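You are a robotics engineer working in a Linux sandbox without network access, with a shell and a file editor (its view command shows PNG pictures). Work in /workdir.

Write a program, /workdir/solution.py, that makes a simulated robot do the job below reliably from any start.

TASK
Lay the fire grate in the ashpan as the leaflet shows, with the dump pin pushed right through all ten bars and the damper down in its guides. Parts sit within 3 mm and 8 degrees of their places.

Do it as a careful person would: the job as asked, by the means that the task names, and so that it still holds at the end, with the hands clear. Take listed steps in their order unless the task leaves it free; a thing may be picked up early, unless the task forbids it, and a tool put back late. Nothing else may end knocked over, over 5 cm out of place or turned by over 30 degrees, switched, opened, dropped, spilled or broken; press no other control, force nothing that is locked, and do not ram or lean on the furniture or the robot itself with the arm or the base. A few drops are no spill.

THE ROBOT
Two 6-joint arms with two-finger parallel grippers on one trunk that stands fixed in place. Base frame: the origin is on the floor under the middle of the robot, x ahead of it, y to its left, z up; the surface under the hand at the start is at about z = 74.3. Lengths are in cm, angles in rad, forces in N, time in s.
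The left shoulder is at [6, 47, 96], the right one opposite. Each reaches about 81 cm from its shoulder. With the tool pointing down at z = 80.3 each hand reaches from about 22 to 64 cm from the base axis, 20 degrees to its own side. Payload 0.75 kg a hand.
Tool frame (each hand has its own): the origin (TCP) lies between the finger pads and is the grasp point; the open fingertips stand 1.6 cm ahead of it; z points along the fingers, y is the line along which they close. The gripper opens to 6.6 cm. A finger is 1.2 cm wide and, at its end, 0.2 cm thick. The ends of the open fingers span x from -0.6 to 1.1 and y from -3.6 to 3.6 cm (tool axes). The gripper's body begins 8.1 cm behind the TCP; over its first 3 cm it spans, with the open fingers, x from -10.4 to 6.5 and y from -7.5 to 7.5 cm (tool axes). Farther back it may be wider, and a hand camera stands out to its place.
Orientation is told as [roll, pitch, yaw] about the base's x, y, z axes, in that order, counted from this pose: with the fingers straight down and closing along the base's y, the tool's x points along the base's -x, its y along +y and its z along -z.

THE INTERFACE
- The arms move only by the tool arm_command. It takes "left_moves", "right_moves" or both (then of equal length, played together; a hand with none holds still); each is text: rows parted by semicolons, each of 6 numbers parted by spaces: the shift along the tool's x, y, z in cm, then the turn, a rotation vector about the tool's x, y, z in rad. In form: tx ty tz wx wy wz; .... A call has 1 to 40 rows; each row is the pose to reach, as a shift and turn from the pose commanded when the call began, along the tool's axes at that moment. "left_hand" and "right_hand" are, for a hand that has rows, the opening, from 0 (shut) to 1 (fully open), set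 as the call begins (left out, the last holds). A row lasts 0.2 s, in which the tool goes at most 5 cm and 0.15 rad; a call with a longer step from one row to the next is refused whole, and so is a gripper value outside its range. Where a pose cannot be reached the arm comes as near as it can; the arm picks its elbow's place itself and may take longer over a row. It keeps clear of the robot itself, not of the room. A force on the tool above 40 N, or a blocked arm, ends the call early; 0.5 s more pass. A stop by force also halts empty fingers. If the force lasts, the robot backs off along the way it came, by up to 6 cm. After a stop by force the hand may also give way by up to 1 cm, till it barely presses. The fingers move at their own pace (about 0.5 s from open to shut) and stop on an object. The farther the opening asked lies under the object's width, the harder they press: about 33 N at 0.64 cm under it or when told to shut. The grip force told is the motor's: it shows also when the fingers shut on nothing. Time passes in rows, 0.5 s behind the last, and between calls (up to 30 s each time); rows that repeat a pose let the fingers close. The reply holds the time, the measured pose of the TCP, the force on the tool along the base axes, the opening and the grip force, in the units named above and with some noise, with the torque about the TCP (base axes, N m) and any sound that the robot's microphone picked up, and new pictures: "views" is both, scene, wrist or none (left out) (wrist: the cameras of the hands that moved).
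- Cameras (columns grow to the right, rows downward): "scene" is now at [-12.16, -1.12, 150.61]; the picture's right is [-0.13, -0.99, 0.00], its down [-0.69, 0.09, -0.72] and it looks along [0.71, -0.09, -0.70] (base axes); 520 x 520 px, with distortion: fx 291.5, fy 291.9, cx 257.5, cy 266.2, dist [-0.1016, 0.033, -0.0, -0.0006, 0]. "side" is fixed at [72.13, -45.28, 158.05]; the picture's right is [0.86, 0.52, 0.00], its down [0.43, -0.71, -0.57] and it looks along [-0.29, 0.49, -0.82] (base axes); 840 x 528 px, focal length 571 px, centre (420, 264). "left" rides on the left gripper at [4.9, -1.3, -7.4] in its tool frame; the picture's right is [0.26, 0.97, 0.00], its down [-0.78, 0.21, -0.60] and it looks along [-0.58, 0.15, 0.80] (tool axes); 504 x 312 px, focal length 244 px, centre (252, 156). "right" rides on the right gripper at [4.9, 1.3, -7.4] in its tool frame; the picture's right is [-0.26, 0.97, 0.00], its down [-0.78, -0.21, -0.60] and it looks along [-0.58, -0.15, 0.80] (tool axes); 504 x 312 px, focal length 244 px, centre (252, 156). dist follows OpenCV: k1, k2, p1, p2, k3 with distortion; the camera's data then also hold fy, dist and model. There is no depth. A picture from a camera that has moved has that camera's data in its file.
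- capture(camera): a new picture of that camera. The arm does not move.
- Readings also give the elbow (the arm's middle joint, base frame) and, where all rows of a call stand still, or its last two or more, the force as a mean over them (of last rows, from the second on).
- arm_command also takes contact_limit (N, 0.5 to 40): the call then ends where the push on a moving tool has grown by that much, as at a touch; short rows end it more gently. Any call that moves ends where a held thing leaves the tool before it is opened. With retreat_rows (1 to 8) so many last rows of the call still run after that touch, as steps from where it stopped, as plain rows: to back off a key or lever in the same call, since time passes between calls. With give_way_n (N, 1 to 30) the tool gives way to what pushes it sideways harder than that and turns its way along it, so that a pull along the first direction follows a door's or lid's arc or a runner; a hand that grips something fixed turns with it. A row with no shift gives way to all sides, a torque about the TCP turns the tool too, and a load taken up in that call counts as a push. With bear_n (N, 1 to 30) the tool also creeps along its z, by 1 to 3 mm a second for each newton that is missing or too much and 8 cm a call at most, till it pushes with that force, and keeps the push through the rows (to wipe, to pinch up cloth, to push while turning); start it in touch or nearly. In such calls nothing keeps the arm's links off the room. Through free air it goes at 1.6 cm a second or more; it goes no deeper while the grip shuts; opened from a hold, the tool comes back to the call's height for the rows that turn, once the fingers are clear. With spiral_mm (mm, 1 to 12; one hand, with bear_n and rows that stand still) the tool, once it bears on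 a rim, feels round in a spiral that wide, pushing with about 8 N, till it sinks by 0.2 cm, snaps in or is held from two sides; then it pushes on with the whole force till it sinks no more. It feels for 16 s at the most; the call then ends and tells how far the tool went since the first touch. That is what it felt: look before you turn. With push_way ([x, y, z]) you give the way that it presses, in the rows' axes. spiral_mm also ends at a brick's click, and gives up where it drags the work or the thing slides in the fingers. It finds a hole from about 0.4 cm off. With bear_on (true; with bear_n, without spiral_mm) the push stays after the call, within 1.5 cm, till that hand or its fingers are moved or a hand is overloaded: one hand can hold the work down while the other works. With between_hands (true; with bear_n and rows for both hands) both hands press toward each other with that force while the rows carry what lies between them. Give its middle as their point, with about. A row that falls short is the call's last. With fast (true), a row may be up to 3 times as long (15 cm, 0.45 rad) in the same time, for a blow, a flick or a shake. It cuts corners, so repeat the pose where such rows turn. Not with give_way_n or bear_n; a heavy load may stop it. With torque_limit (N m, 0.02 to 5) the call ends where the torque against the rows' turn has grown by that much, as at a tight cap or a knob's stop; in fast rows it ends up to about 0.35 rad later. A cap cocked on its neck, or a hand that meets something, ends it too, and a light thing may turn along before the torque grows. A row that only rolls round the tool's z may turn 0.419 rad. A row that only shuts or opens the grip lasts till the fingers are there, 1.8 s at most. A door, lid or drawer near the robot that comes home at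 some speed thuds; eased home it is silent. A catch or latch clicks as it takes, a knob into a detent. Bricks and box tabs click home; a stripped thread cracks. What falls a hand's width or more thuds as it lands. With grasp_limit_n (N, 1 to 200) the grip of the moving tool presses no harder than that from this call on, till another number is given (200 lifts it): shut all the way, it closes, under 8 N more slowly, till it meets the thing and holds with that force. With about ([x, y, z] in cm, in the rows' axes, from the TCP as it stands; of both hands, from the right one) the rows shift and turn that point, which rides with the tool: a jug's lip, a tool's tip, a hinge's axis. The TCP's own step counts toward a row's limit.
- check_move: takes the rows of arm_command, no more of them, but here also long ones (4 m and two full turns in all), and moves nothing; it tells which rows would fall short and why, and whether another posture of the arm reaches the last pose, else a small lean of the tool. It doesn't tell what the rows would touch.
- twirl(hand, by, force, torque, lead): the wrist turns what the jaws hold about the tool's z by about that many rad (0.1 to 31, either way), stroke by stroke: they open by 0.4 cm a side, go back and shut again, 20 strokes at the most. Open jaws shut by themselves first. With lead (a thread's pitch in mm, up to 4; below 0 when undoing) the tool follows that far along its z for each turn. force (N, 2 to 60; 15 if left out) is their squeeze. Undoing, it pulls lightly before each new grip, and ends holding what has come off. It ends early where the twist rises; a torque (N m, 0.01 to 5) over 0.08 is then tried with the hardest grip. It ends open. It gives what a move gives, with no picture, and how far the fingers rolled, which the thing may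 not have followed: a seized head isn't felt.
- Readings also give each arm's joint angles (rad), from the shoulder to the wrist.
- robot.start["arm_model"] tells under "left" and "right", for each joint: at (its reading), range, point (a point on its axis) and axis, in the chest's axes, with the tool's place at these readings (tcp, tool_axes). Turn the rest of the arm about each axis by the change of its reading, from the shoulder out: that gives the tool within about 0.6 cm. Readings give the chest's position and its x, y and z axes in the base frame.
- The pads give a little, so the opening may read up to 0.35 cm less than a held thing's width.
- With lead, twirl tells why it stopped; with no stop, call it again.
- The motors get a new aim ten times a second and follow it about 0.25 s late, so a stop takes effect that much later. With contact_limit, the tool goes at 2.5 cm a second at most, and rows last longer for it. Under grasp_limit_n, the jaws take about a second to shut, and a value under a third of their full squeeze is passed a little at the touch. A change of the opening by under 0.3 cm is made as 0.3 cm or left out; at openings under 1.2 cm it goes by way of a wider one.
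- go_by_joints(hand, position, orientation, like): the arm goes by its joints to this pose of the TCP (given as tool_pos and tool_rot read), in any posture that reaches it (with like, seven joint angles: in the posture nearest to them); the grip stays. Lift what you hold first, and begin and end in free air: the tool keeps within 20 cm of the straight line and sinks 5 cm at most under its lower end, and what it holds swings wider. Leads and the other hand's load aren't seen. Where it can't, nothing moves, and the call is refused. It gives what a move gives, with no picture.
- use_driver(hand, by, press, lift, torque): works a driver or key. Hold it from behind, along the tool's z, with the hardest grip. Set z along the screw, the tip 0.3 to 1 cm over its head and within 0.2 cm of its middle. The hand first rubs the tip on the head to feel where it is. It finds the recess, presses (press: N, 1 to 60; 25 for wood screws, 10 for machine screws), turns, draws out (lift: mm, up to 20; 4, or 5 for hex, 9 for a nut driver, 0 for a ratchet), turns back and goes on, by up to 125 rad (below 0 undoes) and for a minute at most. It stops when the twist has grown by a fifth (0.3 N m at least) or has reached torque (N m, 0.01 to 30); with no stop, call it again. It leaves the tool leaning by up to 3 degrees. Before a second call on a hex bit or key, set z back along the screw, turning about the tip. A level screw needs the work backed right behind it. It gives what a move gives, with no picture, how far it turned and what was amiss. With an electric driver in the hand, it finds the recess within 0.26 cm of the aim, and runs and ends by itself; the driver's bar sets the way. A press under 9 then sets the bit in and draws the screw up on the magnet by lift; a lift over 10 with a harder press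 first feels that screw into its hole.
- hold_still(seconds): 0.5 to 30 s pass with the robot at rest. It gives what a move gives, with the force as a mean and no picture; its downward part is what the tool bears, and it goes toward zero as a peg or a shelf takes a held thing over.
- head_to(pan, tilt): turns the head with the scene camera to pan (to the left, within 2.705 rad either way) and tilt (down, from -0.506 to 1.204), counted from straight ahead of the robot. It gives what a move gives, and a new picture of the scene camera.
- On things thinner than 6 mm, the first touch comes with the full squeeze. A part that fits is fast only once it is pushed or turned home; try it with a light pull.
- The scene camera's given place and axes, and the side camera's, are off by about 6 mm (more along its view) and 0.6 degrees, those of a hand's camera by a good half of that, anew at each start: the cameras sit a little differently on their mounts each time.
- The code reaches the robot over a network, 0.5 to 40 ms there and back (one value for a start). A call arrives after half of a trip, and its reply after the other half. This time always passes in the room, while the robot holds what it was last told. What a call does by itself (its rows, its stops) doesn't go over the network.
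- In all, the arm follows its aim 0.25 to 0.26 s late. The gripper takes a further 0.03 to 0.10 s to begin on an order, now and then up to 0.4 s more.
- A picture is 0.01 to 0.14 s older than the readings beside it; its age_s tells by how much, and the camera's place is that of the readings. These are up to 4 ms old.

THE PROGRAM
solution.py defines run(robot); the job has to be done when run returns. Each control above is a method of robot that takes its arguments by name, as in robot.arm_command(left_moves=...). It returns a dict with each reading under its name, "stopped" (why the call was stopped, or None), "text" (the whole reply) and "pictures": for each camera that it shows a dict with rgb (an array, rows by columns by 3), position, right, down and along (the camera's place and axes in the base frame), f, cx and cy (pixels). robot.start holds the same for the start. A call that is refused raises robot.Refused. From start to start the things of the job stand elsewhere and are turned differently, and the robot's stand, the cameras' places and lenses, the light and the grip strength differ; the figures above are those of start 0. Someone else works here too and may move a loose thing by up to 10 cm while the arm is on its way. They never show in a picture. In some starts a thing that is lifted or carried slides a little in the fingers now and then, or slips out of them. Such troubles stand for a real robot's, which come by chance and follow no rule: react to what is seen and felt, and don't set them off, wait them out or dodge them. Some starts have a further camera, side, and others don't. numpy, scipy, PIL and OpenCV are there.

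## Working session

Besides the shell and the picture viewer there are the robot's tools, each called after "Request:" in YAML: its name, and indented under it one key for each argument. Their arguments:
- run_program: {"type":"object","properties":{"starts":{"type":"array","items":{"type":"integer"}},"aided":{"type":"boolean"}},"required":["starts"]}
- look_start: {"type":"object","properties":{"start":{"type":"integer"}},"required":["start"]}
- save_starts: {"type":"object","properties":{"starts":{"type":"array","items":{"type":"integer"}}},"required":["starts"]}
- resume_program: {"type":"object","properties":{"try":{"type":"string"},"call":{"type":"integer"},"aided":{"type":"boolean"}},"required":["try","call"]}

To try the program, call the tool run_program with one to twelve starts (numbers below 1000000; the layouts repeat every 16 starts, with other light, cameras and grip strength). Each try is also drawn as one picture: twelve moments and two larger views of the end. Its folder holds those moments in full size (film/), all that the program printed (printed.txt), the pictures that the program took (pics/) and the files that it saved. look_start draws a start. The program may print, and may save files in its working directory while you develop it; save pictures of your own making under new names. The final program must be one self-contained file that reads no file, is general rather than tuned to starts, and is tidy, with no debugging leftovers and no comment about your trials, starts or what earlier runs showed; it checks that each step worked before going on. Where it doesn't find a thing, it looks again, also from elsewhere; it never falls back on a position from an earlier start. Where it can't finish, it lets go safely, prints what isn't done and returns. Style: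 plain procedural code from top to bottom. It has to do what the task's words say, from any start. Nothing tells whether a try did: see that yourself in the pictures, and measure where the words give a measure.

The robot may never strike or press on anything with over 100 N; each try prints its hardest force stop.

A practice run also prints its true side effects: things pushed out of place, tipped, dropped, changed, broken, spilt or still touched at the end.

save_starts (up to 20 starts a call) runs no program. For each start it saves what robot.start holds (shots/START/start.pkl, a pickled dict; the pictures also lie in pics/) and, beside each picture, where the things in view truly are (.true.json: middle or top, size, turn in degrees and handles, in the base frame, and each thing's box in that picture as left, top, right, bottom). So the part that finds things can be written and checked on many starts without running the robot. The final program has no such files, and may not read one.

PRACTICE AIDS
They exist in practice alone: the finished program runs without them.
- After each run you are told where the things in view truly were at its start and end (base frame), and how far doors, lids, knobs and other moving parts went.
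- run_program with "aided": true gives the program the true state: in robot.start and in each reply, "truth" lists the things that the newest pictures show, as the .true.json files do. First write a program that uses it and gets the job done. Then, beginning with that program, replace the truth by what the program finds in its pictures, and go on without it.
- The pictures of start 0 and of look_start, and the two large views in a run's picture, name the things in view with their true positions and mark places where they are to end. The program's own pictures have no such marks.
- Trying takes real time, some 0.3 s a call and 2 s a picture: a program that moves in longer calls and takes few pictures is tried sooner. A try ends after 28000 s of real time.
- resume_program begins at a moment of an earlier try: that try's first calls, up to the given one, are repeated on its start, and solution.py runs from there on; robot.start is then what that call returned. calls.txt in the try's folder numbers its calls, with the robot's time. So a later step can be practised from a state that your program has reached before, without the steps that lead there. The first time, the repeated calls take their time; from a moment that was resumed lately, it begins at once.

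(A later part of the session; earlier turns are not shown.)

```bash
cd /workdir; cat src/h_skills.py
```

```text
# ---------------------------------------------------------------- handling

ON_THE_BOARD = spread((0.3, 0.3, 0.05), (0.01, 0.01, 0.03))
JUST_GRASPED = spread((0.12, 0.03, 0.12), (0.02, 0.04, 0.01))
SLIPPED = spread((0.6, 0.03, 0.6), (0.08, 0.25, 0.03))


def spot(job, eyes, thing, doubt, shaded=False):
    """Look for a part near where it should be, once more with this much more doubt if need be.
    False, and the part counts as lost, if the pictures show that it isn't there. In the hand's
    shade less of its outline has to show."""
    views, errors, covariance = [snap(job, arm) for arm in eyes], job.errors.copy(), job.covariance
    for more, needed in [(0, SEEN), (1, SEEN + 0.1)] + [(0, SEEN - 0.15)] * shaded:
        job.errors[:], job.covariance = errors, covariance.copy()
        loosen(job, thing, more * doubt)
        absorb(job, views)
        if thing.shown < 20 or thing.share >= needed:
            return True
    thing.lost = True
    return False


def gripping(arm):
    return max(arm.grip.width - 0.45, 0.08) < arm.opening < arm.grip.width + 0.3


def holding(job, eyes, thing):
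    """Whether the part is still in its hand, and the arm free. Measures its place there anew."""
    return gripping(thing.on) and not thing.on.halted and spot(job, eyes, thing, SLIPPED)


def grasp(job, thing, arm, grip, opening):
    """Close the hand on a part that lies or is held out. If that fails, the hand backs off."""
    def goal(back):
        return backed(tool_on(job, thing, grip), back)

    def fail():
        set_opening(job, arm, opening)
        glide(job, arm, backed(tool_pose(arm), STANDOFF))
        thing.missed.append(grip)
        return False

    offered, around = thing.on in job.arms, obstacles(job, thing)
    rest = 0.1 * sum(gap(finger_bodies(goal(back), opening), around, 0) < 0
                     for back in np.arange(0.1, grip.short + 0.01, 0.1))
    backs = [2 * STANDOFF] * offered + [STANDOFF, 1.4, rest]
    if not travel(job, arm, goal(backs[0]), opening):
        thing.missed.append(grip)
        return False
    for back in backs[1:]:
        if not spot(job, [arm], thing, SLIPPED if offered else ON_THE_BOARD, not offered):
            return fail()
        glide(job, arm, goal(back))
        settle(job, arm, goal(back) @ pose(TIP), pose(TIP),
               (0.12 + 0.1 * back, 0.12 + grip.short / 3, 0.12 + 0.2 * back + grip.short / 3,
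                0.03, 0.05, 0.02))
    if arm.halted and np.linalg.norm(miss(arm, goal(rest))[:3]) > 0.4:
        return fail()
    arm.halted = False
    set_opening(job, arm, 0)
    arm.grip = grip
    if not gripping(arm):
        thing.lost = True
        return fail()
    pinched = pose(apply(grip.tool, TIP))
    ideal = inverse(grip.tool) @ pinched
    found = inverse(tool_pose(arm)) @ tool_on(job, thing, grip) @ ideal
    held = nudged(ideal, between(ideal, found) * (1, 0, 1, 0, 1, 0)) @ inverse(pinched)
    set_place(job, thing, tool_pose(arm) @ held, arm, JUST_GRASPED)
    return True


def lift(job, thing):
    arm, place = thing.on, place_of(job, thing)
    height = next((height for height in (4, 6, 8)
                   if gap([(thing.shape, raised(place, height))], obstacles(job), 1.2) >= 1.2), 10)
    glide(job, arm, raised(tool_pose(arm), height), 0.6)
    loosen(job, thing, CARRIED)
    return holding(job, [arm], thing)


def carry(job, thing, goal):
    return travel(job, thing.on, goal @ inverse(own_pose(thing)))


def steer(job, thing, goal, tolerance=None, point=(0, 0, 0)):
    """Bring the held part straight to the goal, and a point of it within the tolerances, if any."""
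    arm, held = thing.on, own_pose(thing)
    if glide(job, arm, goal @ inverse(held)) and tolerance is not None:
        settle(job, arm, goal @ pose(point), held @ pose(point), tolerance)


def let_go(job, thing, place, on):
    """Open the hand a little and back it off. The part is then expected at this place."""
    arm = thing.on
    set_opening(job, arm, max(arm.opening + 0.2 + RELEASE_SPARE, 1.3))
    set_place(job, thing, place, on, spread(0.12, 0.02))
    glide(job, arm, backed(tool_pose(arm), STANDOFF), 0.6)


def hand_over(job, thing, plan):
    giver, taker, grip = plan.pick.arm, plan.put.arm, plan.put.grip
    park(job, taker)
    if not (carry(job, thing, plan.meeting) and holding(job, [giver], thing)
            and grasp(job, thing, taker, grip, grip.opening)):
        return False
    set_opening(job, giver, giver.grip.opening)
    glide(job, giver, backed(tool_pose(giver), 2 * STANDOFF), 0.6)
    loosen(job, thing, CARRIED)
    return holding(job, [giver, taker], thing)


def resting_axes(job, thing):
    """Ways to lay a held part down, each with its cost: on a face, or else much as it is held."""
    axes, along = place_of(job, thing)[:3, :3], thing.shape.half.argmax()
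    length = axes[:, along]
    as_held = turn(-Z * np.arctan2(length[1], length[0])) @ axes
    level = turn(Y * np.arcsin(length[2])) @ as_held
    faces = [turn(X * quarter * np.pi / 2) @ np.roll(np.eye(3), -along, 0) for quarter in range(4)]
    return [(turn(Z * eighth * np.pi / 4) @ lean, cost + 0.5 * np.abs(lean[2]) @ thing.shape.half)
            for lean, cost in [*((face, 0) for face in faces), (level, 1.5), (as_held, 4)]
            for eighth in range(8)]


def regrip_cost(place, puts, around):
    """What it costs to take a part from this place with a grip that can put it in."""
    def crowded(pick):
        return crowding(pick.arm, [pick.tool], pick.opening, around)

    picks = [Record(arm=put.arm, tool=place @ put.grip.tool, opening=put.grip.opening,
                    cost=put.cost + put.grip.cost) for put in puts]
    for pick in picks:
        pick.cost += strain(pick.arm, pick.tool) if pick.tool[2, 2] < -0.6 else np.inf
    best = cheapest(picks, crowded, 3)
    return min(best.cost if best else np.inf, HAND_OVER_COST + 3)


def set_down(job, thing, seat=None):
    """Lay a held part on a free patch of the board, if possible so that one hand can then take it
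    to the seat. There it has to be found anew."""
    def awkward(choice):
        room = gap([(thing.shape, raised(choice.place, 0.7))], around, 0.9)
        if room < 0.2:
            return np.inf
        tools = [backed(choice.place @ tool, back) for back in (0, STANDOFF)]
        cost = 4 * (0.9 - room) + crowding(arm, tools, arm.opening + 1, around)
        return cost + regrip_cost(choice.place, puts, around) if cost < np.inf else cost

    arm, tool, around = thing.on, inverse(own_pose(thing)), obstacles(job)
    puts = [] if seat is None else put_options(job, thing, seat, job.arms)
    choices = []
    for (axes, cost), x, y, up in product(resting_axes(job, thing), (-12.5, -10, 0, 9.5),
                                          range(-20, 21, 5), (0.2, 0.6)):
        place = pose((x, y, up - (thing.shape.dots @ axes[2]).min()), axes)
        on_board = (np.abs(apply(place, thing.shape.dots)[:, :2]) < (15, 26)).all()
        if on_board and (place @ tool)[2, 2] < -0.45:
            cost += reach_cost(arm, [place @ tool, raised(place @ tool, 5)]) + 3 * up
            choices.append(Record(place=place, cost=cost + 0.1 * np.linalg.norm(place[:2, 3])))
    best = cheapest(choices, awkward, 150)
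    if best is None or not carry(job, thing, raised(best.place, 4)):
        return False
    steer(job, thing, best.place)
    let_go(job, thing, place_of(job, thing), None)
    thing.lost = True
    return True


def push_free(job, thing, push):
    """Push a part along the ground with the shut fingers. It then has to be found anew."""
    arm, tool = push.arm, push.tool
    if not travel(job, arm, backed(tool, 2 * STANDOFF), FULL_OPENING):
        return False
    for back in (STANDOFF, 1, 0):
        absorb(job, [snap(job, arm)])
        glide(job, arm, backed(tool, back), opening=0.1)
        settle(job, arm, backed(tool, back) @ pose(TIP), pose(TIP),
               (0.2, 0.2, 0.15 + 0.2 * back, 1, 1, 1))
    for share in (1 / 3, 2 / 3, 1):
        glide(job, arm, pose(push.shift * share) @ tool, 0.4)
    pushed = pose(push.shift - unit(push.shift)) @ place_of(job, thing)
    set_place(job, thing, pushed, None, ON_THE_BOARD)
    thing.lost = True
    return glide(job, arm, backed(pose(-0.5 * unit(push.shift)) @ tool_pose(arm), 2 * STANDOFF))


def post_watcher(job, arm, target, wish, tools):
    """Bring the free hand's camera to watch the other at work. Gives the cameras to use."""
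    watcher, target = other(job, arm), apply(place_of(job, job.pan), target)
    around = obstacles(job) + [body for tool in [*tools, tool_pose(arm)]
                               for body in laden_bodies(job, arm, joints_for(arm, tool))]
    for distance in (27, 32, 38):
        post = vantage(job, watcher, target, wish, distance, around, 3.5)
        if post is not None:
            there = np.abs(miss(watcher, post)).max() < 0.5 and watcher.opening > 6
            if there or travel(job, watcher, post, FULL_OPENING):
                return [watcher, arm]
    park(job, watcher)
    return [arm]


def line_up(job, eyes, thing, goal, tolerance, point=(0, 0, 0)):
    """Look and steer in turn until a point of the held part is at the goal. False if it slipped."""
    for _ in range(3):
        if not holding(job, eyes, thing) or job.pan.credit < DISCREDITED:
            return False
        lack = between(place_of(job, thing) @ pose(point), goal() @ pose(point))
        if np.all(np.abs(lack) < 1.5 * np.array(tolerance)):
            break
        steer(job, thing, goal(), tolerance, point)
    return True


# Where a part hovers over its seat, where it is aimed, within what tolerances, and how far from
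# the front the other hand watches.
STATIONS = dict(bearer=(5.0 * Z, 3.3 * Z, (0.07, 0.15, 0.2, 0.025, 0.04, 0.01), 0.55),
                bar=(3.2 * Z, 1.9 * Z, (0.15, 0.1, 0.2, 0.04, 0.025, 0.02), 0.1))


def lower_in(job, thing, seat, release):
    """Set a held bearer or bar down into its notches."""
    def goal(shift):
        return place_of(job, job.pan) @ seat @ pose(shift, release[:3, :3])

    def height():
        return between(goal(release[:3, 3]), place_of(job, thing))[2]

    arm, (hover, aim, tolerance, ahead) = thing.on, STATIONS[thing.kind]
    tools = [goal(shift) @ inverse(own_pose(thing)) for shift in (hover + 3 * Z, 0 * Z)]
    if not carry(job, thing, goal(hover)):
        return False
    eyes = post_watcher(job, arm, (seat[0, 3], 0, 5.5), (ahead, -0.8 * arm.side, -0.6), tools)
    for _ in range(3):
        if not line_up(job, eyes, thing, lambda: goal(aim), tolerance):
            return False
        trail = arm.trail
        steer(job, thing, goal(release[:3, 3]))
        for limit in (1.5, 1.0, 0.6):
            if 0.15 < height() < limit:
                steer(job, thing, goal(release[:3, 3]))
        if not holding(job, eyes, thing):
            return False
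        if height() < 0.5:
            seated = place_of(job, job.pan) @ seat @ turned(Z * turn_of(release[:3, :3])[2])
            let_go(job, thing, seated, job.pan)
            return spot(job, eyes, thing, spread(0.5, 0.1))
        arm.trail = trail
        glide(job, arm, raised(tool_pose(arm), hover[2] - height() - release[2, 3]))
        loosen(job, thing, CARRIED)
    return False


def slide_damper(job, thing, seat, release):
    """Slide the held damper down its guides. It goes in tipped: the low corner feels its way down
    the pan's wall, which leads it behind the lip, and across to its guide, which centres it."""
    def corner(side):
        return np.array([0, 6 * side, -2.2])

    def goal(ahead, outward, height, tip):
        frame = pose(corner(side) + (ahead, outward * side, height), turn((-tip * side, -0.03, 0)))
        return place_of(job, job.pan) @ seat @ frame @ pose(-corner(side))

    def heights():
        here = inverse(place_of(job, job.pan) @ seat) @ place_of(job, thing)
        return apply(here, [corner(side), corner(-side)])[:, 2] + 2.2

    def feel(*stops):
        for stop in stops:
            steer(job, thing, goal(*stop))
            arm.trail = trail
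        loosen(job, thing, spread(0.08, 0.025))
        return holding(job, eyes, thing)

    arm, side = thing.on, thing.on.side
    tools = [goal(-1, 0, height, 0) @ inverse(own_pose(thing)) for height in (8, 0)]
    if not carry(job, thing, goal(-1, -0.3, 4.7, 0.1)):
        return False
    eyes = post_watcher(job, arm, (seat[0, 3], 0, 5.5), (0.35, -0.8 * arm.side, -0.6), tools)
    for _ in range(4):
        if not line_up(job, eyes, thing, lambda: goal(-0.35, -0.3, 4.4, 0.1),
                       (0.15, 0.12, 0.2, 0.02, 0.03, 0.008), corner(side)):
            return False
        trail = arm.trail
        if not feel((0.22, -0.3, 4.3, 0.1), (0.2, -0.3, 2.7, 0.1)):
            return False
        if heights()[0] < 3.2 and not feel((0.15, 0.3, 2.7, 0.1), (0.12, 0.25, 2.3, 0.02)):
            return False
        if heights().max() < 3.1 and not feel((0.03, 0, 1.2, 0), (0, 0, 0, 0)):
            return False
        if heights().max() < 0.9:
            let_go(job, thing, place_of(job, job.pan) @ seat, job.pan)
            return spot(job, eyes, thing, spread(0.5, 0.1))
        glide(job, arm, raised(tool_pose(arm), 4.7 - heights().min()))
        arm.trail, side = trail, -side
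        loosen(job, thing, CARRIED)
    return False


PIN_POINT = 10.9 * Y
PIN_ENTRY = -9.0 * Y  # the first hole, from the pin's seat


def threaded(job, thing, seat):
    """Whether the pin's point has entered the hole in the pan's wall."""
    here = inverse(place_of(job, job.pan) @ seat) @ place_of(job, thing)
    hole = apply(inverse(here), PIN_ENTRY)
    lined_up = here[1, 1] > 0.9 and np.hypot(*hole[::2]) < 0.6
    return thing.kind == "pin" and lined_up and hole[1] < PIN_POINT[1]


def push_pin(job, thing, seat, release):
    """Push the held pin through the pan's walls and the bars until its knob meets the wall.
    Where it catches, it is drawn back a little and tried with its point led another way."""
    def goal(short, wiggle=0 * Y):
        return (place_of(job, job.pan) @ seat @ pose(PIN_ENTRY, turn(wiggle))
                @ pose(-PIN_ENTRY - Y * short, release[:3, :3]))

    def lack():
        return between(place_of(job, thing), goal(0))[:3] @ goal(0)[:3, 1]

    def watched():
        if not threaded(job, thing, seat):
            return holding(job, eyes, thing)
        absorb(job, [snap(job, eye) for eye in eyes])
        return gripping(arm) and not arm.halted

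    arm, begun = thing.on, threaded(job, thing, seat)
    if begun:
        axes = goal(0)[:3, :3].T @ place_of(job, thing)[:3, :3]
        release = release @ turned(Y * np.arctan2(axes[0, 2], axes[2, 2]))
    elif not carry(job, thing, goal(22)):
        return False
    eyes = post_watcher(job, arm, (0, -11, 6), (0.8, -0.3, -0.4),
                        [goal(short) @ inverse(own_pose(thing)) for short in (22, 10, 0)])
    for short in () if begun else (21.3, 20.6, 20.6):
        if not holding(job, eyes, thing) or job.pan.credit < DISCREDITED:
            return False
        steer(job, thing, goal(short), (0.08, 0.2, 0.08, 0.012, 1, 0.012), PIN_POINT)
    stalls, wiggle, home = 0, 0 * Y, False
    while not home and watched():
        before, trail = lack(), arm.trail
        stride = 1.5 if before > 18 else 2.2
        short = max(before - stride, 0.9) if before > 1.8 else -0.3 - 0.1 * thing.failures
        steer(job, thing, goal(short, wiggle))
        home = short < 0 and lack() < 0.6
        if home:
            relax(job, arm, trail)
        elif lack() > (before + short) / 2:
            stalls, arm.trail = stalls + 1, trail
            wiggle = 0.02 * (X * np.cos(2.4 * stalls) + Z * np.sin(2.4 * stalls))
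            steer(job, thing, goal(lack() + 0.8, wiggle) if stalls < 8 else goal(22))
            loosen(job, thing, CARRIED)
            loosen(job, job.pan, PUSHED / 4)
            if stalls == 8:
                return False
    if not threaded(job, thing, seat):
        return False
    let_go(job, thing, goal(0) if home else place_of(job, thing), job.pan)
    if home:
        set_place(job, thing, goal(0), job.pan, spread((0.04, 0.4, 0.04), 0.003))
    look_at(job, arm, apply(place_of(job, thing), -PIN_POINT), (0.6, 0, -0.8), 17)
    return spot(job, eyes, thing, spread((0.1, 1, 0.3), 0.05))
```

```bash
cd /workdir; cat src/c_arms.py src/f_clear.py
```

```text
# ---------------------------------------------------------------- the arms

FULL_OPENING = 6.6
UPPER_ARM, UPPER_ARM_BEND = np.hypot(30, 6), np.arctan2(6, 30)
FOREARM_LENGTH, HAND_LENGTH = 30.0, 20.0
JOINTS = [0, 1, 3, 4, 5, 6]  # the readings that belong to real joints
FINGERS_DOWN = np.diag([-1.0, 1, -1])

# An arm's errors in the filter: joint offsets, the shoulder's place, the camera's place on the
# wrist, and a small rest that fades as the arm moves on.
BEND, SHOULDER, LENS, REST = (slice(k, k + 6) for k in (0, 6, 12, 18))
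REST_SPREAD = spread(0.06, 0.0025)
SCATTER = np.array([0.8, 1.5, 2, 2, 2, 2]) * 1e-3  # how far a joint misses a small step


def forward(arm, joints):
    """The read tool pose in the shoulder's frame, each joint's twist, and the forearm's pose."""
    ways = [arm.side * Z, Y, Y, arm.side * Z, Y, arm.side * Z]
    links = [(0, 0, 0), (6, 0, 30), (0, 0, FOREARM_LENGTH), (0, 0, 0), (0, 0, 0),
             (0, 0, HAND_LENGTH)]
    frame, frames, columns = np.eye(4), [], []
    for angle, way, link in zip(joints, ways, links):
        axis = frame[:3, :3] @ way
        columns.append(np.r_[np.cross(frame[:3, 3], axis), axis])
        frame = frame @ turned(way * angle) @ pose(link)
        frames.append(frame)
    return frame, np.array(columns).T, frames[2]


def backward(arm, tool):
    """The joint angles for a tool pose in the shoulder's frame, the arm stretched if too far."""
    wrist = tool[:3, 3] - tool[:3, 2] * HAND_LENGTH
    heading = np.arctan2(wrist[1], wrist[0])
    elbow = np.arccos(np.clip((wrist @ wrist - UPPER_ARM ** 2 - FOREARM_LENGTH ** 2)
                              / (2 * UPPER_ARM * FOREARM_LENGTH), -1, 1))
    lean = np.arctan2(np.hypot(*wrist[:2]), wrist[2]) - np.arctan2(
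        FOREARM_LENGTH * np.sin(elbow), UPPER_ARM + FOREARM_LENGTH * np.cos(elbow))
    left = (turn(Z * heading) @ turn(Y * (lean + elbow))).T @ tool[:3, :3]
    return np.array([arm.side * heading, lean - UPPER_ARM_BEND, elbow + UPPER_ARM_BEND,
                     arm.side * np.arctan2(left[1, 2], left[0, 2]),
                     np.arccos(np.clip(left[2, 2], -1, 1)),
                     arm.side * np.arctan2(left[2, 1], -left[2, 0])])


def wrist_frames(arm, joints):
    """The arm's shoulder and the frame that carries its camera, as they truly stand."""
    shoulder = nudged(arm.shoulder, arm.errors[SHOULDER])
    carrier = shoulder @ forward(arm, joints + arm.errors[BEND])[0]
    return shoulder, nudged(carrier, arm.errors[REST])


def camera_pose(arm, joints):
    return wrist_frames(arm, joints)[1] @ nudged(arm.mount, arm.errors[LENS])


def tool_pose(arm, joints=None):
    return camera_pose(arm, arm.joints if joints is None else joints) @ inverse(arm.mount)


def joints_for(arm, tool):
    """The readings at which the tool truly stands at this pose."""
    carrier = tool @ arm.mount @ inverse(nudged(arm.mount, arm.errors[LENS]))
    shoulder = nudged(arm.shoulder, arm.errors[SHOULDER])
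    return backward(arm, inverse(shoulder) @ nudged(carrier, -arm.errors[REST])) - arm.errors[BEND]


def error_twists(arm, joints):
    """How each of the arm's errors moves its hand."""
    shoulder, carrier = wrist_frames(arm, joints)
    by_joint = forward(arm, joints + arm.errors[BEND])[1]
    return np.hstack([twists(shoulder[:3, 3], shoulder[:3, :3]) @ by_joint, twists(shoulder[:3, 3]),
                      twists(apply(carrier, arm.mount[:3, 3]), carrier[:3, :3]),
                      twists(carrier[:3, 3])])


def strain(arm, tool):
    """0 for a comfortable pose, growing toward the arm's limits, inf beyond them."""
    joints = joints_for(arm, tool)
    stretch = np.minimum(joints, joints + arm.errors[BEND])[2] - UPPER_ARM_BEND
    margins = np.minimum(joints - arm.limits[:, 0], arm.limits[:, 1] - joints)
    room = (margins * (1, 4, 1, 1, 1, 1)).min()
    if stretch < 0.3 or room < 0.12 or joints[4] < 0.2 or abs(joints[3]) > 2.6:
        return np.inf
    return max(0, 0.72 - stretch) * 6 + max(0, 0.45 - joints[4]) * 3 + max(0, 0.3 - room) * 3


def friction_band(arm):
    """How far each joint's command can change before the joint turns round."""
    reach = np.hypot(*forward(arm, arm.joints)[0][:2, 3])
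    return np.array([4, 0.75 * reach, 14, 6, 8, 7]) * 1e-3


def take_readings(job, reply):
    for arm in job.arms:
        axes = Rotation.from_euler("xyz", reply[arm.name + "_tool_rot"]).as_matrix() @ FINGERS_DOWN
        arm.joints = backward(arm, pose(reply[arm.name + "_tool_pos"] - arm.root, axes))
        arm.opening = reply[arm.name + "_opening"]


def reset_command(job, arm):
    """Rows count from the commanded pose, so command one that is known. Needs free air."""
    arm.trail = np.array([-2, -4, -10, -7, -9, -1]) * 1e-3 - friction_band(arm) * (0, 1, 0, 0, 0, 0)
    arm.command = arm.joints + arm.trail + friction_band(arm) / 2
    aim = forward(arm, arm.command)[0]
    angles = Rotation.from_matrix(aim[:3, :3] @ FINGERS_DOWN).as_euler("xyz")
    try:
        take_readings(job, job.robot.go_by_joints(
            hand=arm.name, position=(aim[:3, 3] + arm.root).tolist(), orientation=angles.tolist(),
            like=np.insert(arm.command, 2, 0).tolist()))
        arm.adrift = False
    except job.robot.Refused:
        arm.adrift = True


def send(job, arm, commands, opening=None):
    """Play commanded joint angles as rows. Gives why the call was cut short, or None."""
    origin, rows = inverse(forward(arm, arm.command)[0]), []
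    for last, command in zip([arm.command] + commands, commands):
        count = rows_for(0.8 * between(forward(arm, last)[0], forward(arm, command)[0]), 3.0)
        rows += [between(np.eye(4), origin @ forward(arm, joints)[0])
                 for joints in np.linspace(last, command, count + 1)[1:]]
    order = {arm.name + "_moves": "; ".join(" ".join(f"{v:.5f}" for v in row) for row in rows)}
    if opening is not None:
        order[arm.name + "_hand"] = float(np.clip(opening / FULL_OPENING, 0, 1))
    before = tool_pose(arm)
    try:
        reply = job.robot.arm_command(**order)
    except job.robot.Refused:
        return "refused"
    take_readings(job, reply)
    fade_rest(job, arm, between(before, tool_pose(arm)))
    stop = reply["stopped"] or next((key for key in reply if "out of reach" in key), None)
    arm.command = commands[-1]
    for each in job.arms if stop else ():
        each.command, each.adrift = each.joints + each.trail + friction_band(each) / 2, True
    return stop


def follow(job, arm, path, opening=None):
    """Bring the readings along a path of joint angles, one a row. False if the arm was stopped.

    Friction holds a joint back, so its command has to lead it: by arm.trail while its angle
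    falls, and by the friction band more while it grows. Every move measures that anew. In a
    stretched arm friction alone can read as the force limit, so there the move goes on, slowly
    at first. After any other stop the arm stays halted until it is freed.
    """
    stops, stop = 0, None
    while len(path) and not arm.halted:
        start, band, taken = arm.joints, friction_band(arm), 3 if stop else 20
        lead, last, way = arm.command - start, start, np.zeros(6)
        commands = []
        for joints in np.linspace(start, path[:taken][-1], 21)[1:] if stop else path[:taken]:
            going = np.abs(joints - last) > SCATTER * 0.7
            way = np.where(going, np.sign(joints - last), way)
            last = np.where(going, joints, last)
            commands.append(last + np.where(way == 0, lead, arm.trail + band * (way > 0)))
        stop = send(job, arm, commands + commands[-1:] * 2, opening)
        if stop:
            stops += 1
            arm.halted = "force" not in stop or arm.joints[2] > 1.4 or stops > 11
            path = path[np.linalg.norm(path[:taken] - arm.joints, axis=1).argmin():]
            continue
        lead, band = arm.command - arm.joints, friction_band(arm)
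        went = (arm.joints - start) * np.sign(last - start) > 3e-3
        slid = np.where(went & (way != 0), lead - band * (way > 0), arm.trail)
        arm.trail, path = np.clip(slid, lead - band, lead), path[taken:]
    return not arm.halted


def rows_for(step, pace):
    """How many rows a nudge takes, at about pace cm a row."""
    return int(np.ceil(max(np.linalg.norm(step[:3]) / pace, np.linalg.norm(step[3:]) / 0.1, 1)))


def glide(job, arm, goal, pace=0.5, opening=None):
    """Move the tool straight to the goal."""
    start = tool_pose(arm)
    step = between(start, goal)
    count = rows_for(step, pace)
    path = [joints_for(arm, nudged(start, step * (k + 1) / count)) for k in range(count)]
    return follow(job, arm, path, opening)


def miss(arm, goal, point=TIP):
    """The nudge, about a point of the tool's frame, that the tool still lacks."""
    return between(tool_pose(arm) @ pose(point), goal @ pose(point))


def settle(job, arm, goal, frame, tolerance, tries=6):
    """Creep until a frame that rides on the tool stands at the goal, within tolerances along the
    goal's axes. Each step uses only the joints that will gain more than they scatter."""
    scale = np.kron(np.eye(2), goal[:3, :3].T) / np.array(tolerance)[:, None]
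    for left in range(tries, -1, -1):
        here = tool_pose(arm) @ frame
        lack = scale @ between(here, goal)
        if np.abs(lack).max() < 1 or not left:
            break
        effect = scale @ twists(-here[:3, 3]) @ error_twists(arm, arm.joints)[:, BEND]
        ahead = arm.command - arm.joints - arm.trail
        best = np.inf, None
        for used in list(product((0, 1), repeat=6))[1:]:
            some = effect * used
            step = np.linalg.solve(some.T @ some + 400 * np.eye(6), some.T @ lack)
            slack = np.where(step > 0, friction_band(arm) - ahead, ahead).clip(0)
            scatter = SCATTER + slack * (0.2, 0.08, 0.25, 0.25, 0.3, 0.25)
            left_over = np.sum((lack - some @ step) ** 2) + np.sum((some * scatter) ** 2)
            best = min(best, (left_over, step), key=lambda pair: pair[0])
        count = int(np.ceil(np.abs(best[1]).max() / 0.03))
        if not follow(job, arm, [arm.joints + best[1] * (k + 1) / count for k in range(count)]):
            return False
    return np.abs(lack).max() < 1.5


def relax(job, arm, trail):
    """Take back the lead that the command has built up against something in the way."""
    arm.trail = trail
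    send(job, arm, [arm.joints + trail + friction_band(arm) / 2] * 3)


def set_opening(job, arm, opening):
    for _ in range(3):
        if not send(job, arm, [arm.command] * 4, opening):
            break


# ---------------------------------------------------------------- keeping clear

CARRIED = spread((0.3, 0.01, 0.3), (0.005, 0.05, 0.005))  # how a part may slide between the pads


def distance_to(shape, points, reach):
    """The points' least distance from the shape (below 0 inside it), or reach if that is less."""
    margin = max(reach, 0)
    points = points[(np.abs(points - shape.middle) < shape.half + margin).all(1)]
    point, which = np.nonzero(((points[:, None] > shape.low - margin)
                               & (points[:, None] < shape.high + margin)).all(2))
    planes = shape.planes[which]
    beyond = np.einsum("ijk,ik->ij", planes[..., :3], points[point]) + planes[..., 3]
    return beyond.max(1).min(initial=reach)


def gap(these, those, reach):
    """The least distance between two lists of bodies, or reach if that is less."""
    def bounds(bodies):
        return (np.array([apply(place, shape.middle) for shape, place in bodies]),
                np.array([np.abs(place[:3, :3]) @ shape.half for shape, place in bodies]))

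    (here, this_half), (there, that_half) = bounds(these), bounds(those)
    apart = (np.abs(here[:, None] - there) - this_half[:, None] - that_half).max(2)
    for i, j in np.argwhere(apart < reach):
        (this, this_place), (that, that_place) = these[i], those[j]
        relative = inverse(that_place) @ this_place
        reach = distance_to(that, apply(relative, this.dots), reach)
        reach = distance_to(this, apply(inverse(relative), that.dots), reach)
    return reach


def obstacles(job, without=None):
    """Everything that stands still, but for one part."""
    return ([(shape, np.eye(4)) for shape in (SHAPES["board"], GROUND, SURROUNDINGS)]
            + [(STAND, inverse(job.board))]
            + [(t.shape, place_of(job, t)) for t in located(job)
               if t is not without and t.on not in job.arms])


def load_of(job, arm):
    return next((thing for thing in job.things if thing.on is arm), None)


def laden_bodies(job, arm, joints):
    load = load_of(job, arm)
    return arm_bodies(arm, joints) + (
        [(load.shape, tool_pose(arm, joints) @ own_pose(load))] if load else [])


def joint_path(arm, stops):
    """Rows of at most about 2.5 cm and 0.1 rad through these joint angles."""
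    path = []
    for start, end in zip(stops, stops[1:]):
        poses = [forward(arm, joints)[0] for joints in np.linspace(start, end, 7)]
        count = max(rows_for(6 * between(a, b), 2.5) for a, b in zip(poses, poses[1:]))
        path += list(np.linspace(start, end, count + 1)[1:]) if (start != end).any() else []
    return path


def lifted(joints, angle):
    """The arm swung up at its shoulder, the hand's lean kept as far as the wrist allows."""
    return joints + angle * np.array([0, -1, 0, 0, np.cos(joints[3]) * (joints[4] < 1.7), 0])


def departures(start, end):
    """The ways to set out. In a stretched arm the friction of shoulder and elbow, turning against
    each other, reads as the force limit. So it had better swing up first and bend after."""
    bend = min(end[2], 0.9) - start[2]
    if bend < 0.05:
        return [[start]]
    up = lifted(start, 0.6 * bend)
    return [[start, up, up + bend * np.array([0, 0.05, 1, 0, -np.cos(up[3]), 0])], [start]]


def route(job, arm, end):
    """A clear path to these joint angles, over the top if need be, or None."""
    start, partner = arm.joints, other(job, arm)
    around = obstacles(job) + laden_bodies(job, partner, partner.joints)
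    rooms = [0.7 * max(gap(laden_bodies(job, arm, joints), around, 2), 0.1) - 0.25
             for joints in (start, end)]

    def clear(joints):
        need = min(margin, *(room + 4 * np.linalg.norm(joints - stop)
                             for room, stop in zip(rooms, (start, end))))
        return gap(laden_bodies(job, arm, joints), around, need) >= need

    swings = sorted(product((0, 0.04, 0.09, 0.16, 0.28), repeat=2), key=sum)
    for first, margin in product(departures(start, end), (2.0, 1.0)):
        ways = [[lifted(first[-1], up), lifted(end, down)] for up, down in swings]
        ways += [[lifted(first[-1], up), (start + end + bulge * parked(arm)) / (2 + bulge),
                  lifted(end, up)] for bulge in (1, 3, 20) for up in (0, 0.09, 0.2)]
        for stops in ways:
            path = joint_path(arm, [*first, *stops, end])
            if all(map(clear, path[2::3])) and all(map(clear, path)):
                return path
    return None


def parked(arm):
    return backward(arm, pose((21, 7 * arm.side, 6), FINGERS_DOWN))


def go_to(job, arm, end, opening=None):
    """Travel to these joint angles. False if there is no way or the arm was stopped."""
    partner = other(job, arm)
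    arm.opening = opening or arm.opening
    path = route(job, arm, end)
    crowded = gap(laden_bodies(job, arm, end), arm_bodies(partner), 2) < 2
    if (path is None or crowded) and not load_of(job, partner):
        follow(job, partner, route(job, partner, parked(partner)) or [])
        path = route(job, arm, end)
    arrived = path is not None and follow(job, arm, path, opening)
    if load_of(job, arm):
        loosen(job, load_of(job, arm), CARRIED)
    return arrived


def travel(job, arm, goal, opening=None):
    return go_to(job, arm, joints_for(arm, goal), opening)


def park(job, arm):
    return np.abs(arm.joints - parked(arm)).max() < 0.1 or go_to(job, arm, parked(arm))


def vantage(job, arm, target, wish, distance, around, room=2.5):
    """A clear pose from which the hand's camera sees the target, looking about along wish."""
    sight = unit(TIP + 0.5 * X - arm.mount[:3, 3])
    choices = []
    for yaw, pitch, roll in product(np.arange(-12, 12) * np.pi / 12, np.arange(-2, 5) * 0.25,
                                    (-0.5, -0.25, 0, 0.25, 0.5)):
        axes = turn(Z * yaw) @ turn(-Y * pitch) @ turn(X * roll) @ FINGERS_DOWN
        astray = np.linalg.norm(axes @ sight - unit(np.array(wish, float)))
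        if astray < 0.9:
            tool = pose(target - axes @ (sight * distance + arm.mount[:3, 3]), axes)
            cost = 3 * astray + 0.5 * abs(roll) + 0.2 * abs(yaw) + strain(arm, tool)
            choices.append((cost, len(choices), tool))
    for cost, _, tool in sorted(choices):
        if cost < np.inf and gap(hand_bodies(arm, tool, FULL_OPENING), around, room) >= room:
            return tool
    return None


def look_at(job, arm, target, wish, distance, around=(), room=2.5):
    """Bring the open hand's camera to see the target. Gives the picture, or None."""
    partner = other(job, arm)
    around = [*around, *obstacles(job), *laden_bodies(job, partner, partner.joints)]
    tool = vantage(job, arm, np.array(target, float), wish, distance, around, room)
    if tool is None or not travel(job, arm, tool, FULL_OPENING):
        return None
    return snap(job, arm)
```

```bash
cd /workdir; cat lib.py v1.py resume.py ed.py sv.py; cat tmp/r1.py; cat devtail.py
```

```text
# dev: load the sources as one namespace
import glob,pickle,sys,time
_src=''.join(open(f).read() for f in sorted(glob.glob('/workdir/src/*.py')))
open('/workdir/tmp/all.py','w').write(_src)
exec(compile(_src,'/workdir/tmp/all.py','exec'))
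np.set_printoptions(precision=3,suppress=True,linewidth=200)
BOARD={0:(46,0),1:(46,0),2:(46,-5),3:(51,-5),4:(56,5),5:(46,0),6:(46,-5),7:(46,5),8:(46,-5),9:(46,0),10:(46,-5),11:(51,-5),12:(46,5),13:(46,0),14:(46,0),15:(46,5)}
def overlay(view,scale=2):
    im=cv2.resize(view.rgb[...,::-1],None,fx=scale,fy=scale,interpolation=cv2.INTER_CUBIC)
    if hasattr(view,'marks'):
        for p,m in zip(view.marks.pixels,view.met):
            cv2.circle(im,tuple(int(round(v)) for v in ((p+0.5)*scale-0.5)*4),5,(0,255,0) if m else (0,0,255),-1,cv2.LINE_AA,2)
    return np.ascontiguousarray(im[::-1,::-1])
def sheet(ims,path,cols=2):
    ims=list(ims)
    while len(ims)%cols: ims.append(ims[0]*0)
    cv2.imwrite(path,np.vstack([np.hstack(ims[i:i+cols]) for i in range(0,len(ims),cols)]))
_t=open('/workdir/devtail.py').read(); exec(_t[_t.index('def _freeze'):_t.index('def _stack')])
_C={}
def load(run):
    if run not in _C: _C.clear(); _C[run]=pickle.load(open(f'/workdir/runs/{run}/log.pkl','rb'))
    return _C[run]
def picture(run,n):
    p=list(load(run)['log'][n]['r']['pictures'].values())[0]; return dict(p,rgb=cv2.imdecode(p['rgb'],1))
def restore(run,i):
    V=load(run)['views'][i]; job=_thaw(V['state']); arm=[a for a in job.arms if a.name==V['arm']][0]
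    view=view_of(picture(run,V['n'])); view.arm,view.joints,view.opening,view.taken=arm,arm.joints,arm.opening,False
    return job,view
def at_mark(run,n): return _thaw(load(run)['snaps'][n])
def scores(job): return ' '.join('%s%s:%d/%d'%('!' if t.share<SEEN else '',t.name.split()[1],t.share*100,t.shown) for t in job.things if t.shown>=20)
def restore_all(run,ids):
    job=_thaw(load(run)['views'][ids[0]]['state']); views=[]
    for i in ids:
        V=load(run)['views'][i]; arm=[a for a in job.arms if a.name==V['arm']][0]
        view=view_of(picture(run,V['n'])); view.arm,view.joints,view.opening,view.taken=arm,arm.joints,arm.opening,False; views.append(view)
    return job,views
def truth_off(run,n,t,p):
    D=load(run)
    if D['kit'] is None: return None
    T=D['log'][n]['r'].get('truth',[])+D['log'][n-1]['r'].get('truth',[])
    name={'bar':'fire bar','bearer':'notched bearer','pin':'dump pin','damper':'damper','pan':'ashpan'}[t.kind]
    c=apply(p,t.shape.middle if t.kind in('pan','damper') else np.zeros(3))
    C=[np.array(x['centre'])-D['kit']-c for x in T if x['name']==name]
    return min(C,key=np.linalg.norm).round(2) if C and D['kit'] is not None else None
_say = lambda *a: None
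from lib import *
run,n=sys.argv[1],int(sys.argv[2]); job=at_mark(run,n); thing=job.things[int(sys.argv[3])]; seat=SEATS[thing.kind][0]
print(between(np.eye(4),place_of(job,thing)), thing.lost, thing.on and thing.on.name)
picks=pick_choices(job,thing,GRIPS[thing.kind]); print(len(picks),'picks')
ok=[p for p in picks if pick_crowding(job,thing,p)<np.inf]; print(len(ok),'uncrowded')
for p in sorted(ok,key=lambda p:p.cost+p.crowding)[:40]: print(p.arm.name,round(p.cost,1),round(p.crowding,1),'w',p.grip.width,'head',p.grip.tool[:3,2],'close',p.grip.tool[:3,1],'tip',apply(p.grip.tool,TIP), len(put_choices(job,thing.kind,seat,p.arm,p.grip)))
puts=[cheapest(put_choices(job,thing.kind,seat,arm,grip),lambda put:put_crowding(job,thing,seat,put)) for arm,grip in product(job.arms,GRIPS[thing.kind])]
puts=[p for p in puts if p]; print(len(puts),'puts')
for p in sorted(puts,key=lambda p:p.cost)[:70]: print(p.arm.name,round(p.cost,1),'w',p.grip.width,'head',p.grip.tool[:3,2],'close',p.grip.tool[:3,1],'tip',apply(p.grip.tool,TIP),p.release[2,3])
# dev: resume.py RUN CALL file-with-def-resumed : builds solution.py that goes on from that mark
import sys,pickle,zlib,base64,os
os.system('./build.sh')
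D=pickle.load(open(f'runs/{sys.argv[1]}/log.pkl','rb')); n=int(sys.argv[2])
blob=base64.b64encode(zlib.compress(pickle.dumps((n,D['snaps'][n],D['kit'])))).decode()
s=open('solution.py').read().replace('RESUME = None','RESUME = "%s"'%blob)+'\n'+open(sys.argv[3]).read()
open('solution.py','w').write(s)
def sub(p,a,b,n=1):
    p='/workdir/src/'+p; s=open(p).read(); assert s.count(a)>=1,(p,a); open(p,'w').write(s.replace(a,b) if n==0 else s.replace(a,b,n))
def tail(p,a,b):
    p='/workdir/src/'+p; s=open(p).read(); open(p,'w').write(s[:s.index(a)]+b)
def span(p,a,z,b):
    p='/workdir/src/'+p; s=open(p).read(); i=s.index(a); j=s.index(z,i); open(p,'w').write(s[:i]+b+s[j:])
# dev: sv.py RUN scale cols ids... : overlays of looks (#ids of the trace; cN = raw picture of call N)
import sys,pickle,cv2,numpy as np
D=pickle.load(open(f'runs/{sys.argv[1]}/log.pkl','rb')); scale=float(sys.argv[2]); cols=int(sys.argv[3]); ims=[]
for i in sys.argv[4:]:
    V=dict(n=int(i[1:]),pixels=None) if i[0]=='c' else D['views'][int(i)]
    p=list(D['log'][V['n']]['r']['pictures'].values())[0]
    im=cv2.resize(cv2.imdecode(p['rgb'],1)[...,::-1],None,fx=scale,fy=scale,interpolation=cv2.INTER_CUBIC)
    if V['pixels'] is not None:
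        for q,m in zip(V['pixels'],V['met']): cv2.circle(im,tuple(int(round(v)) for v in ((q+0.5)*scale-0.5)*4),4,(0,255,0) if m else (0,0,255),-1,cv2.LINE_AA,2)
    im=np.ascontiguousarray(im[::-1,::-1]); cv2.putText(im,i,(5,16),0,0.5,(0,255,255),1); ims.append(im)
while len(ims)%cols: ims.append(ims[0]*0)
cv2.imwrite('tmp/m.png',np.vstack([np.hstack(ims[i:i+cols]) for i in range(0,len(ims),cols)]))
def resumed(job):
    _D.limit = _D.n + 150
    thing = job.things[1]; arm = thing.on
    lift(job, thing); home = arm.joints.copy()
    def step(d, n, rows=1):
        for k in range(n):
            st = send(job, arm, list(np.linspace(arm.command, arm.command + np.array(d), rows + 1)[1:]))
            f = np.array(_D.last['right_wrist_force'])
            print(d[1:3], d[4], arm.joints[[1, 2, 4]], 'lead', (arm.command - arm.joints)[[1, 2, 4]], 'radial %.0f z %.0f' % (f[:2] @ (0.8, 0.6), f[2]), 'STOP' if st else '')
    step((0, -0.008, 0, 0, 0, 0), 6)
    step((0, 0, 0.008, 0, 0, 0), 5)
    step((0, -0.008, 0, 0, 0, 0), 3)
    step((0, 0, -0.008, 0, 0, 0), 6)
    step((0, -0.008, 0, 0, 0, 0), 3)
    step((0, 0, 0, 0, 0.012, 0), 3)
    step((0, 0.012, 0, 0, 0, 0), 7)
    step((0, -0.012, 0, 0, 0, 0), 8)
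    step((0, -0.04, 0, 0, 0, 0), 2, 4)


# ---- development wrapper
import pickle, time, traceback, inspect, base64, zlib
np.set_printoptions(precision=3, suppress=True, linewidth=220)
RESUME = None
_D = Record(log=[], trace=[], snaps={}, job=None, truth=[], kit=None, n=-1, views=[], moves=[], t0=time.process_time(), last=None, limit=1500, stress=0, stress_p=dict(bearer=0.3, bar=0.15, pin=0.3, damper=0.25))
def _freeze(job):
    def ref(o): return None if o is None else o.name
    skip = ('errors', 'shape', 'on', 'holds')
    return dict(errors=job.errors.copy(), covariance=job.covariance.astype(np.float32),
                rest={k: v for k, v in vars(job).items() if k in ('board', 'clutter')}, drift=job.board_drift[:48, :48].astype(np.float32) if hasattr(job, 'board_drift') else None,
                arms=[pickle.loads(pickle.dumps({k: v for k, v in vars(a).items() if k not in skip})) for a in job.arms],
                things=[dict(pickle.loads(pickle.dumps({k: v for k, v in vars(t).items() if k not in skip})), on=ref(t.on)) for t in job.things])
def _thaw(state, robot=None):
    job = Record(robot=robot, dice=np.random.default_rng(0), errors=state['errors'].copy(), covariance=state['covariance'].astype(float) + 1e-10 * np.eye(len(state['errors'])), **state['rest'])
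    job.arms = [Record(**a) for a in pickle.loads(pickle.dumps(state['arms']))]; job.things = [Record(**t) for t in pickle.loads(pickle.dumps(state['things']))]
    named = {o.name: o for o in job.arms + job.things}
    for o in job.arms + job.things: o.errors = job.errors[o.slot]
    for t in job.things: t.shape, t.on = SHAPES[t.kind], named.get(t.on)
    job.pan = job.things[0]; job.board_drift = 0 * job.covariance
    if state.get('drift') is not None: job.board_drift[:48, :48] = state['drift']
    for a in job.arms: vars(a).setdefault('halted', False)
    for t in job.things: vars(t).setdefault('credit', 0); vars(t).setdefault('failures', 0); vars(t).setdefault('missing', False); vars(t).setdefault('missed', [])
    return job
def _stack():
    f = inspect.currentframe(); out = []
    while f:
        n = f.f_code.co_name
        if f.f_globals is globals() and n[0] not in '_<' and n not in ('run', 'send', 'snap', 'look', 'follow', 'call'): out.append(n)
        f = f.f_back
    return '/'.join(out[::-1][-3:])
def _say(*a): _D.trace.append(' '.join(map(str, (_D.n,) + a)))
def _tru(t, p):
    if _D.kit is None or not _D.truth: return ''
    name = {'bar': 'fire bar', 'bearer': 'notched bearer', 'pin': 'dump pin', 'damper': 'damper', 'pan': 'ashpan'}[t.kind]
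    c = apply(p, t.shape.middle if t.kind in ('pan', 'damper') else np.zeros(3))
    C = [np.array(x['centre']) - _D.kit - c for x in _D.truth if x['name'] == name]
    return 'truth-est %s' % min(C, key=np.linalg.norm).round(2) if C else ''
def _wrap(robot):
    def method(name):
        def call(**kw):
            _D.n += 1
            if _D.n > _D.limit: raise SystemExit
            try:
                r = getattr(robot, name)(**kw)
            except robot.Refused as e:
                _D.log.append(dict(name=name, kw=kw, refused=str(e))); _say('REFUSED', name, str(e)); raise
            small = dict(r); small['pictures'] = {c: dict(p, rgb=cv2.imencode('.png', p['rgb'])[1]) for c, p in r.get('pictures', {}).items()}
            _D.log.append(dict(name=name, kw=kw, r=small)); _D.last = r
            if r.get('truth'): _D.truth = r['truth']
            if r.get('stopped') or r.get('sound'): _say('EVENT', name, r.get('stopped'), r.get('sound'))
            return r
        return call
    B = [x for x in robot.start.get('truth', []) if x['name'] == 'grate kit board']
    if B: _D.kit = np.r_[B[0]['centre'][:2], 75.5]
    return Record(start=robot.start, Refused=robot.Refused, **{n: method(n) for n in ('arm_command', 'capture', 'head_to', 'go_by_joints', 'hold_still', 'check_move')})
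def _patch():
    G = globals(); _nj, _fo, _so, _sn, _ab = new_job, follow, set_opening, snap, absorb
    def _new_job(robot): _D.job = _nj(robot); return _D.job
    def _follow(job, arm, path, *a, **k):
        j0, c0 = arm.joints, arm.command
        load = load_of(job, arm); where = _stack()
        if _D.stress and load and len(path) > 3 and (where.endswith('lift/glide') or where.startswith('carry')) and _D.rng.random() < _D.stress_p.get(load.kind, 0):
            _D.stress -= 1; n = _D.rng.integers(len(path) * 2 // 3, len(path) + 1) if 'lift' in where else _D.rng.integers(1, len(path))
            _fo(job, arm, path[:n]); _so(job, arm, arm.opening + 1.2); _so(job, arm, 0); arm.halted = True
            print('STRESS', load.name, where, place_of(job, load)[:3, 3]); _say('STRESS', load.name); return False
        ok = _fo(job, arm, path, *a, **k); r = _D.last
        if not len(path): return ok
        _D.moves.append(dict(arm=arm.name, j0=j0, c0=c0, j1=arm.joints, c1=arm.command, path=np.array(path), ok=ok, load=getattr(load_of(job, arm), 'kind', None), where=_stack()))
        _say(arm.name[0], _stack(), len(path), 'tip', apply(tool_pose(arm), TIP).round(2), 'miss', miss(arm, tool_pose(arm, path[-1]))[:3].round(2), ((path[-1] - arm.joints) * 1e3).round().astype(int), 'o', arm.opening, 't', r['t'], '' if ok else ('STOP', [v for k, v in r.items() if 'reach' in k]))
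        return ok
    def _set_opening(job, arm, o, *a, **k):
        ok = _so(job, arm, o, *a, **k)
        _say(arm.name[0], _stack(), 'open', round(o, 2), '->', arm.opening, 'force', _D.last[arm.name + '_finger_force'])
        return ok
    def _snap(job, arm, *a):
        v = _sn(job, arm, *a); v.n = _D.n; return v
    def _absorb(job, views):
        state = _freeze(job); B = [tool_pose(v.arm) for v in views]; P = [place_of(job, t) for t in job.things]; H = {t.name: own_pose(t) for t in job.things if t.on in job.arms}
        res = _ab(job, views); first = len(_D.views)
        for view in views:
            _D.views.append(dict(n=view.n, at=_D.n, arm=view.arm.name, state=state, group=list(range(first, first + len(views))), pixels=None, met=None, after=job.errors.copy(), joints=view.arm.joints))
        _say(''.join(v.arm.name[0] for v in views), _stack(), 'LOOK', views[0].n, '#%d' % first, '' if all(v.taken for v in views) else 'NOT TAKEN', *[miss(v.arm, b)[:3].round(2) * -1 for v, b in zip(views, B)],
             ' '.join('%s%s:%d/%d' % ('!' if t.share < SEEN else '', t.name.split()[1], t.share * 100, t.shown) for t in job.things if t.shown >= 20))
        for t, old in zip(job.things, P):
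            p = place_of(job, t)
            if t.name in H: _say('      held', t.name, 'at', between(np.eye(4), p), 'change', between(H[t.name], own_pose(t)), _tru(t, p))
            elif not t.lost and np.linalg.norm(between(old, p) * (1, 1, 1, 6, 6, 6)) > 0.08 and t.shown >= 20: _say('      moved', t.name, 'to', between(np.eye(4), p), _tru(t, p))
        return res
    G.update(new_job=_new_job, follow=_follow, set_opening=_set_opening, snap=_snap, absorb=_absorb)
    def marked(name, show=False):
        f = G[name]
        def _g(job, *a, **k):
            what = [getattr(x, 'name', x) for x in a if isinstance(x, (Record, str)) and (isinstance(x, str) or hasattr(x, 'name'))]
            if name == 'lay':
                p = a[2]; what += ['seat', a[1][:3, 3].round(1), p.pick.arm.name, '->', p.put.arm.name, 'cost', round(p.cost, 1)]
            mark(job, name, *what); n0 = _D.n
            r = f(job, *a, **k)
            _say('RESULT', name, *what[:1], r if isinstance(r, (bool, np.bool_)) or r is None else '')
            if show == 'always' or show and not r:
                extra = []
                if name == 'search' and r: extra = [between(np.eye(4), place_of(job, a[0])).round(2), _tru(a[0], place_of(job, a[0]))]
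                print(n0, _D.n, name, *what[:1], bool(r), *extra)
            return r
        G[name] = _g
    for name, show in dict(take_stock=False, lay=True, lift=True, set_down='always', rescue='always', survey=True, search='always', hand_over='always', wind_up=False).items(): marked(name, show)
    _bp = best_pose
    def _best_pose(job, views, thing, centre, guesses):
        fit = _bp(job, views, thing, centre, guesses)
        _say('FIT', thing.name, [v.n for v in views], np.round(centre, 1), *((round(fit.score), fit.shown, round(fit.gap, 2), between(np.eye(4), fit.place), _tru(thing, fit.place)) if fit else (None,)))
        return fit
    G['best_pose'] = _best_pose
def mark(job, *text):
    _D.snaps[_D.n] = _freeze(job); _say('MARK', *text, 'cpu', round(time.process_time() - _D.t0))
_run = run
def run(robot):
    _patch(); _D.rng = np.random.default_rng(int(abs(robot.start['left_tool_pos'][0]) * 100))
    try:
        if RESUME:
            _D.n, state, _D.kit = pickle.loads(zlib.decompress(base64.b64decode(RESUME))); _D.log = [None] * (_D.n + 1)
            kit = _D.kit; w = _wrap(robot); _D.kit = kit; _D.job = _thaw(state, w); _D.last = robot.start; resumed(_D.job)
        else:
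            _run(_wrap(robot))
    except (Exception, SystemExit):
        print(traceback.format_exc())
    if _D.job: mark(_D.job, 'end')
    print('calls', _D.n, 'cpu', round(time.process_time() - _D.t0), 't', _D.last and _D.last.get('t'))
    open('trace.txt', 'w').write('\n'.join(_D.trace) + '\n')
    pickle.dump(dict(start=robot.start, log=_D.log, views=_D.views, snaps=_D.snaps, kit=_D.kit, moves=_D.moves), open('log.pkl', 'wb'))
```

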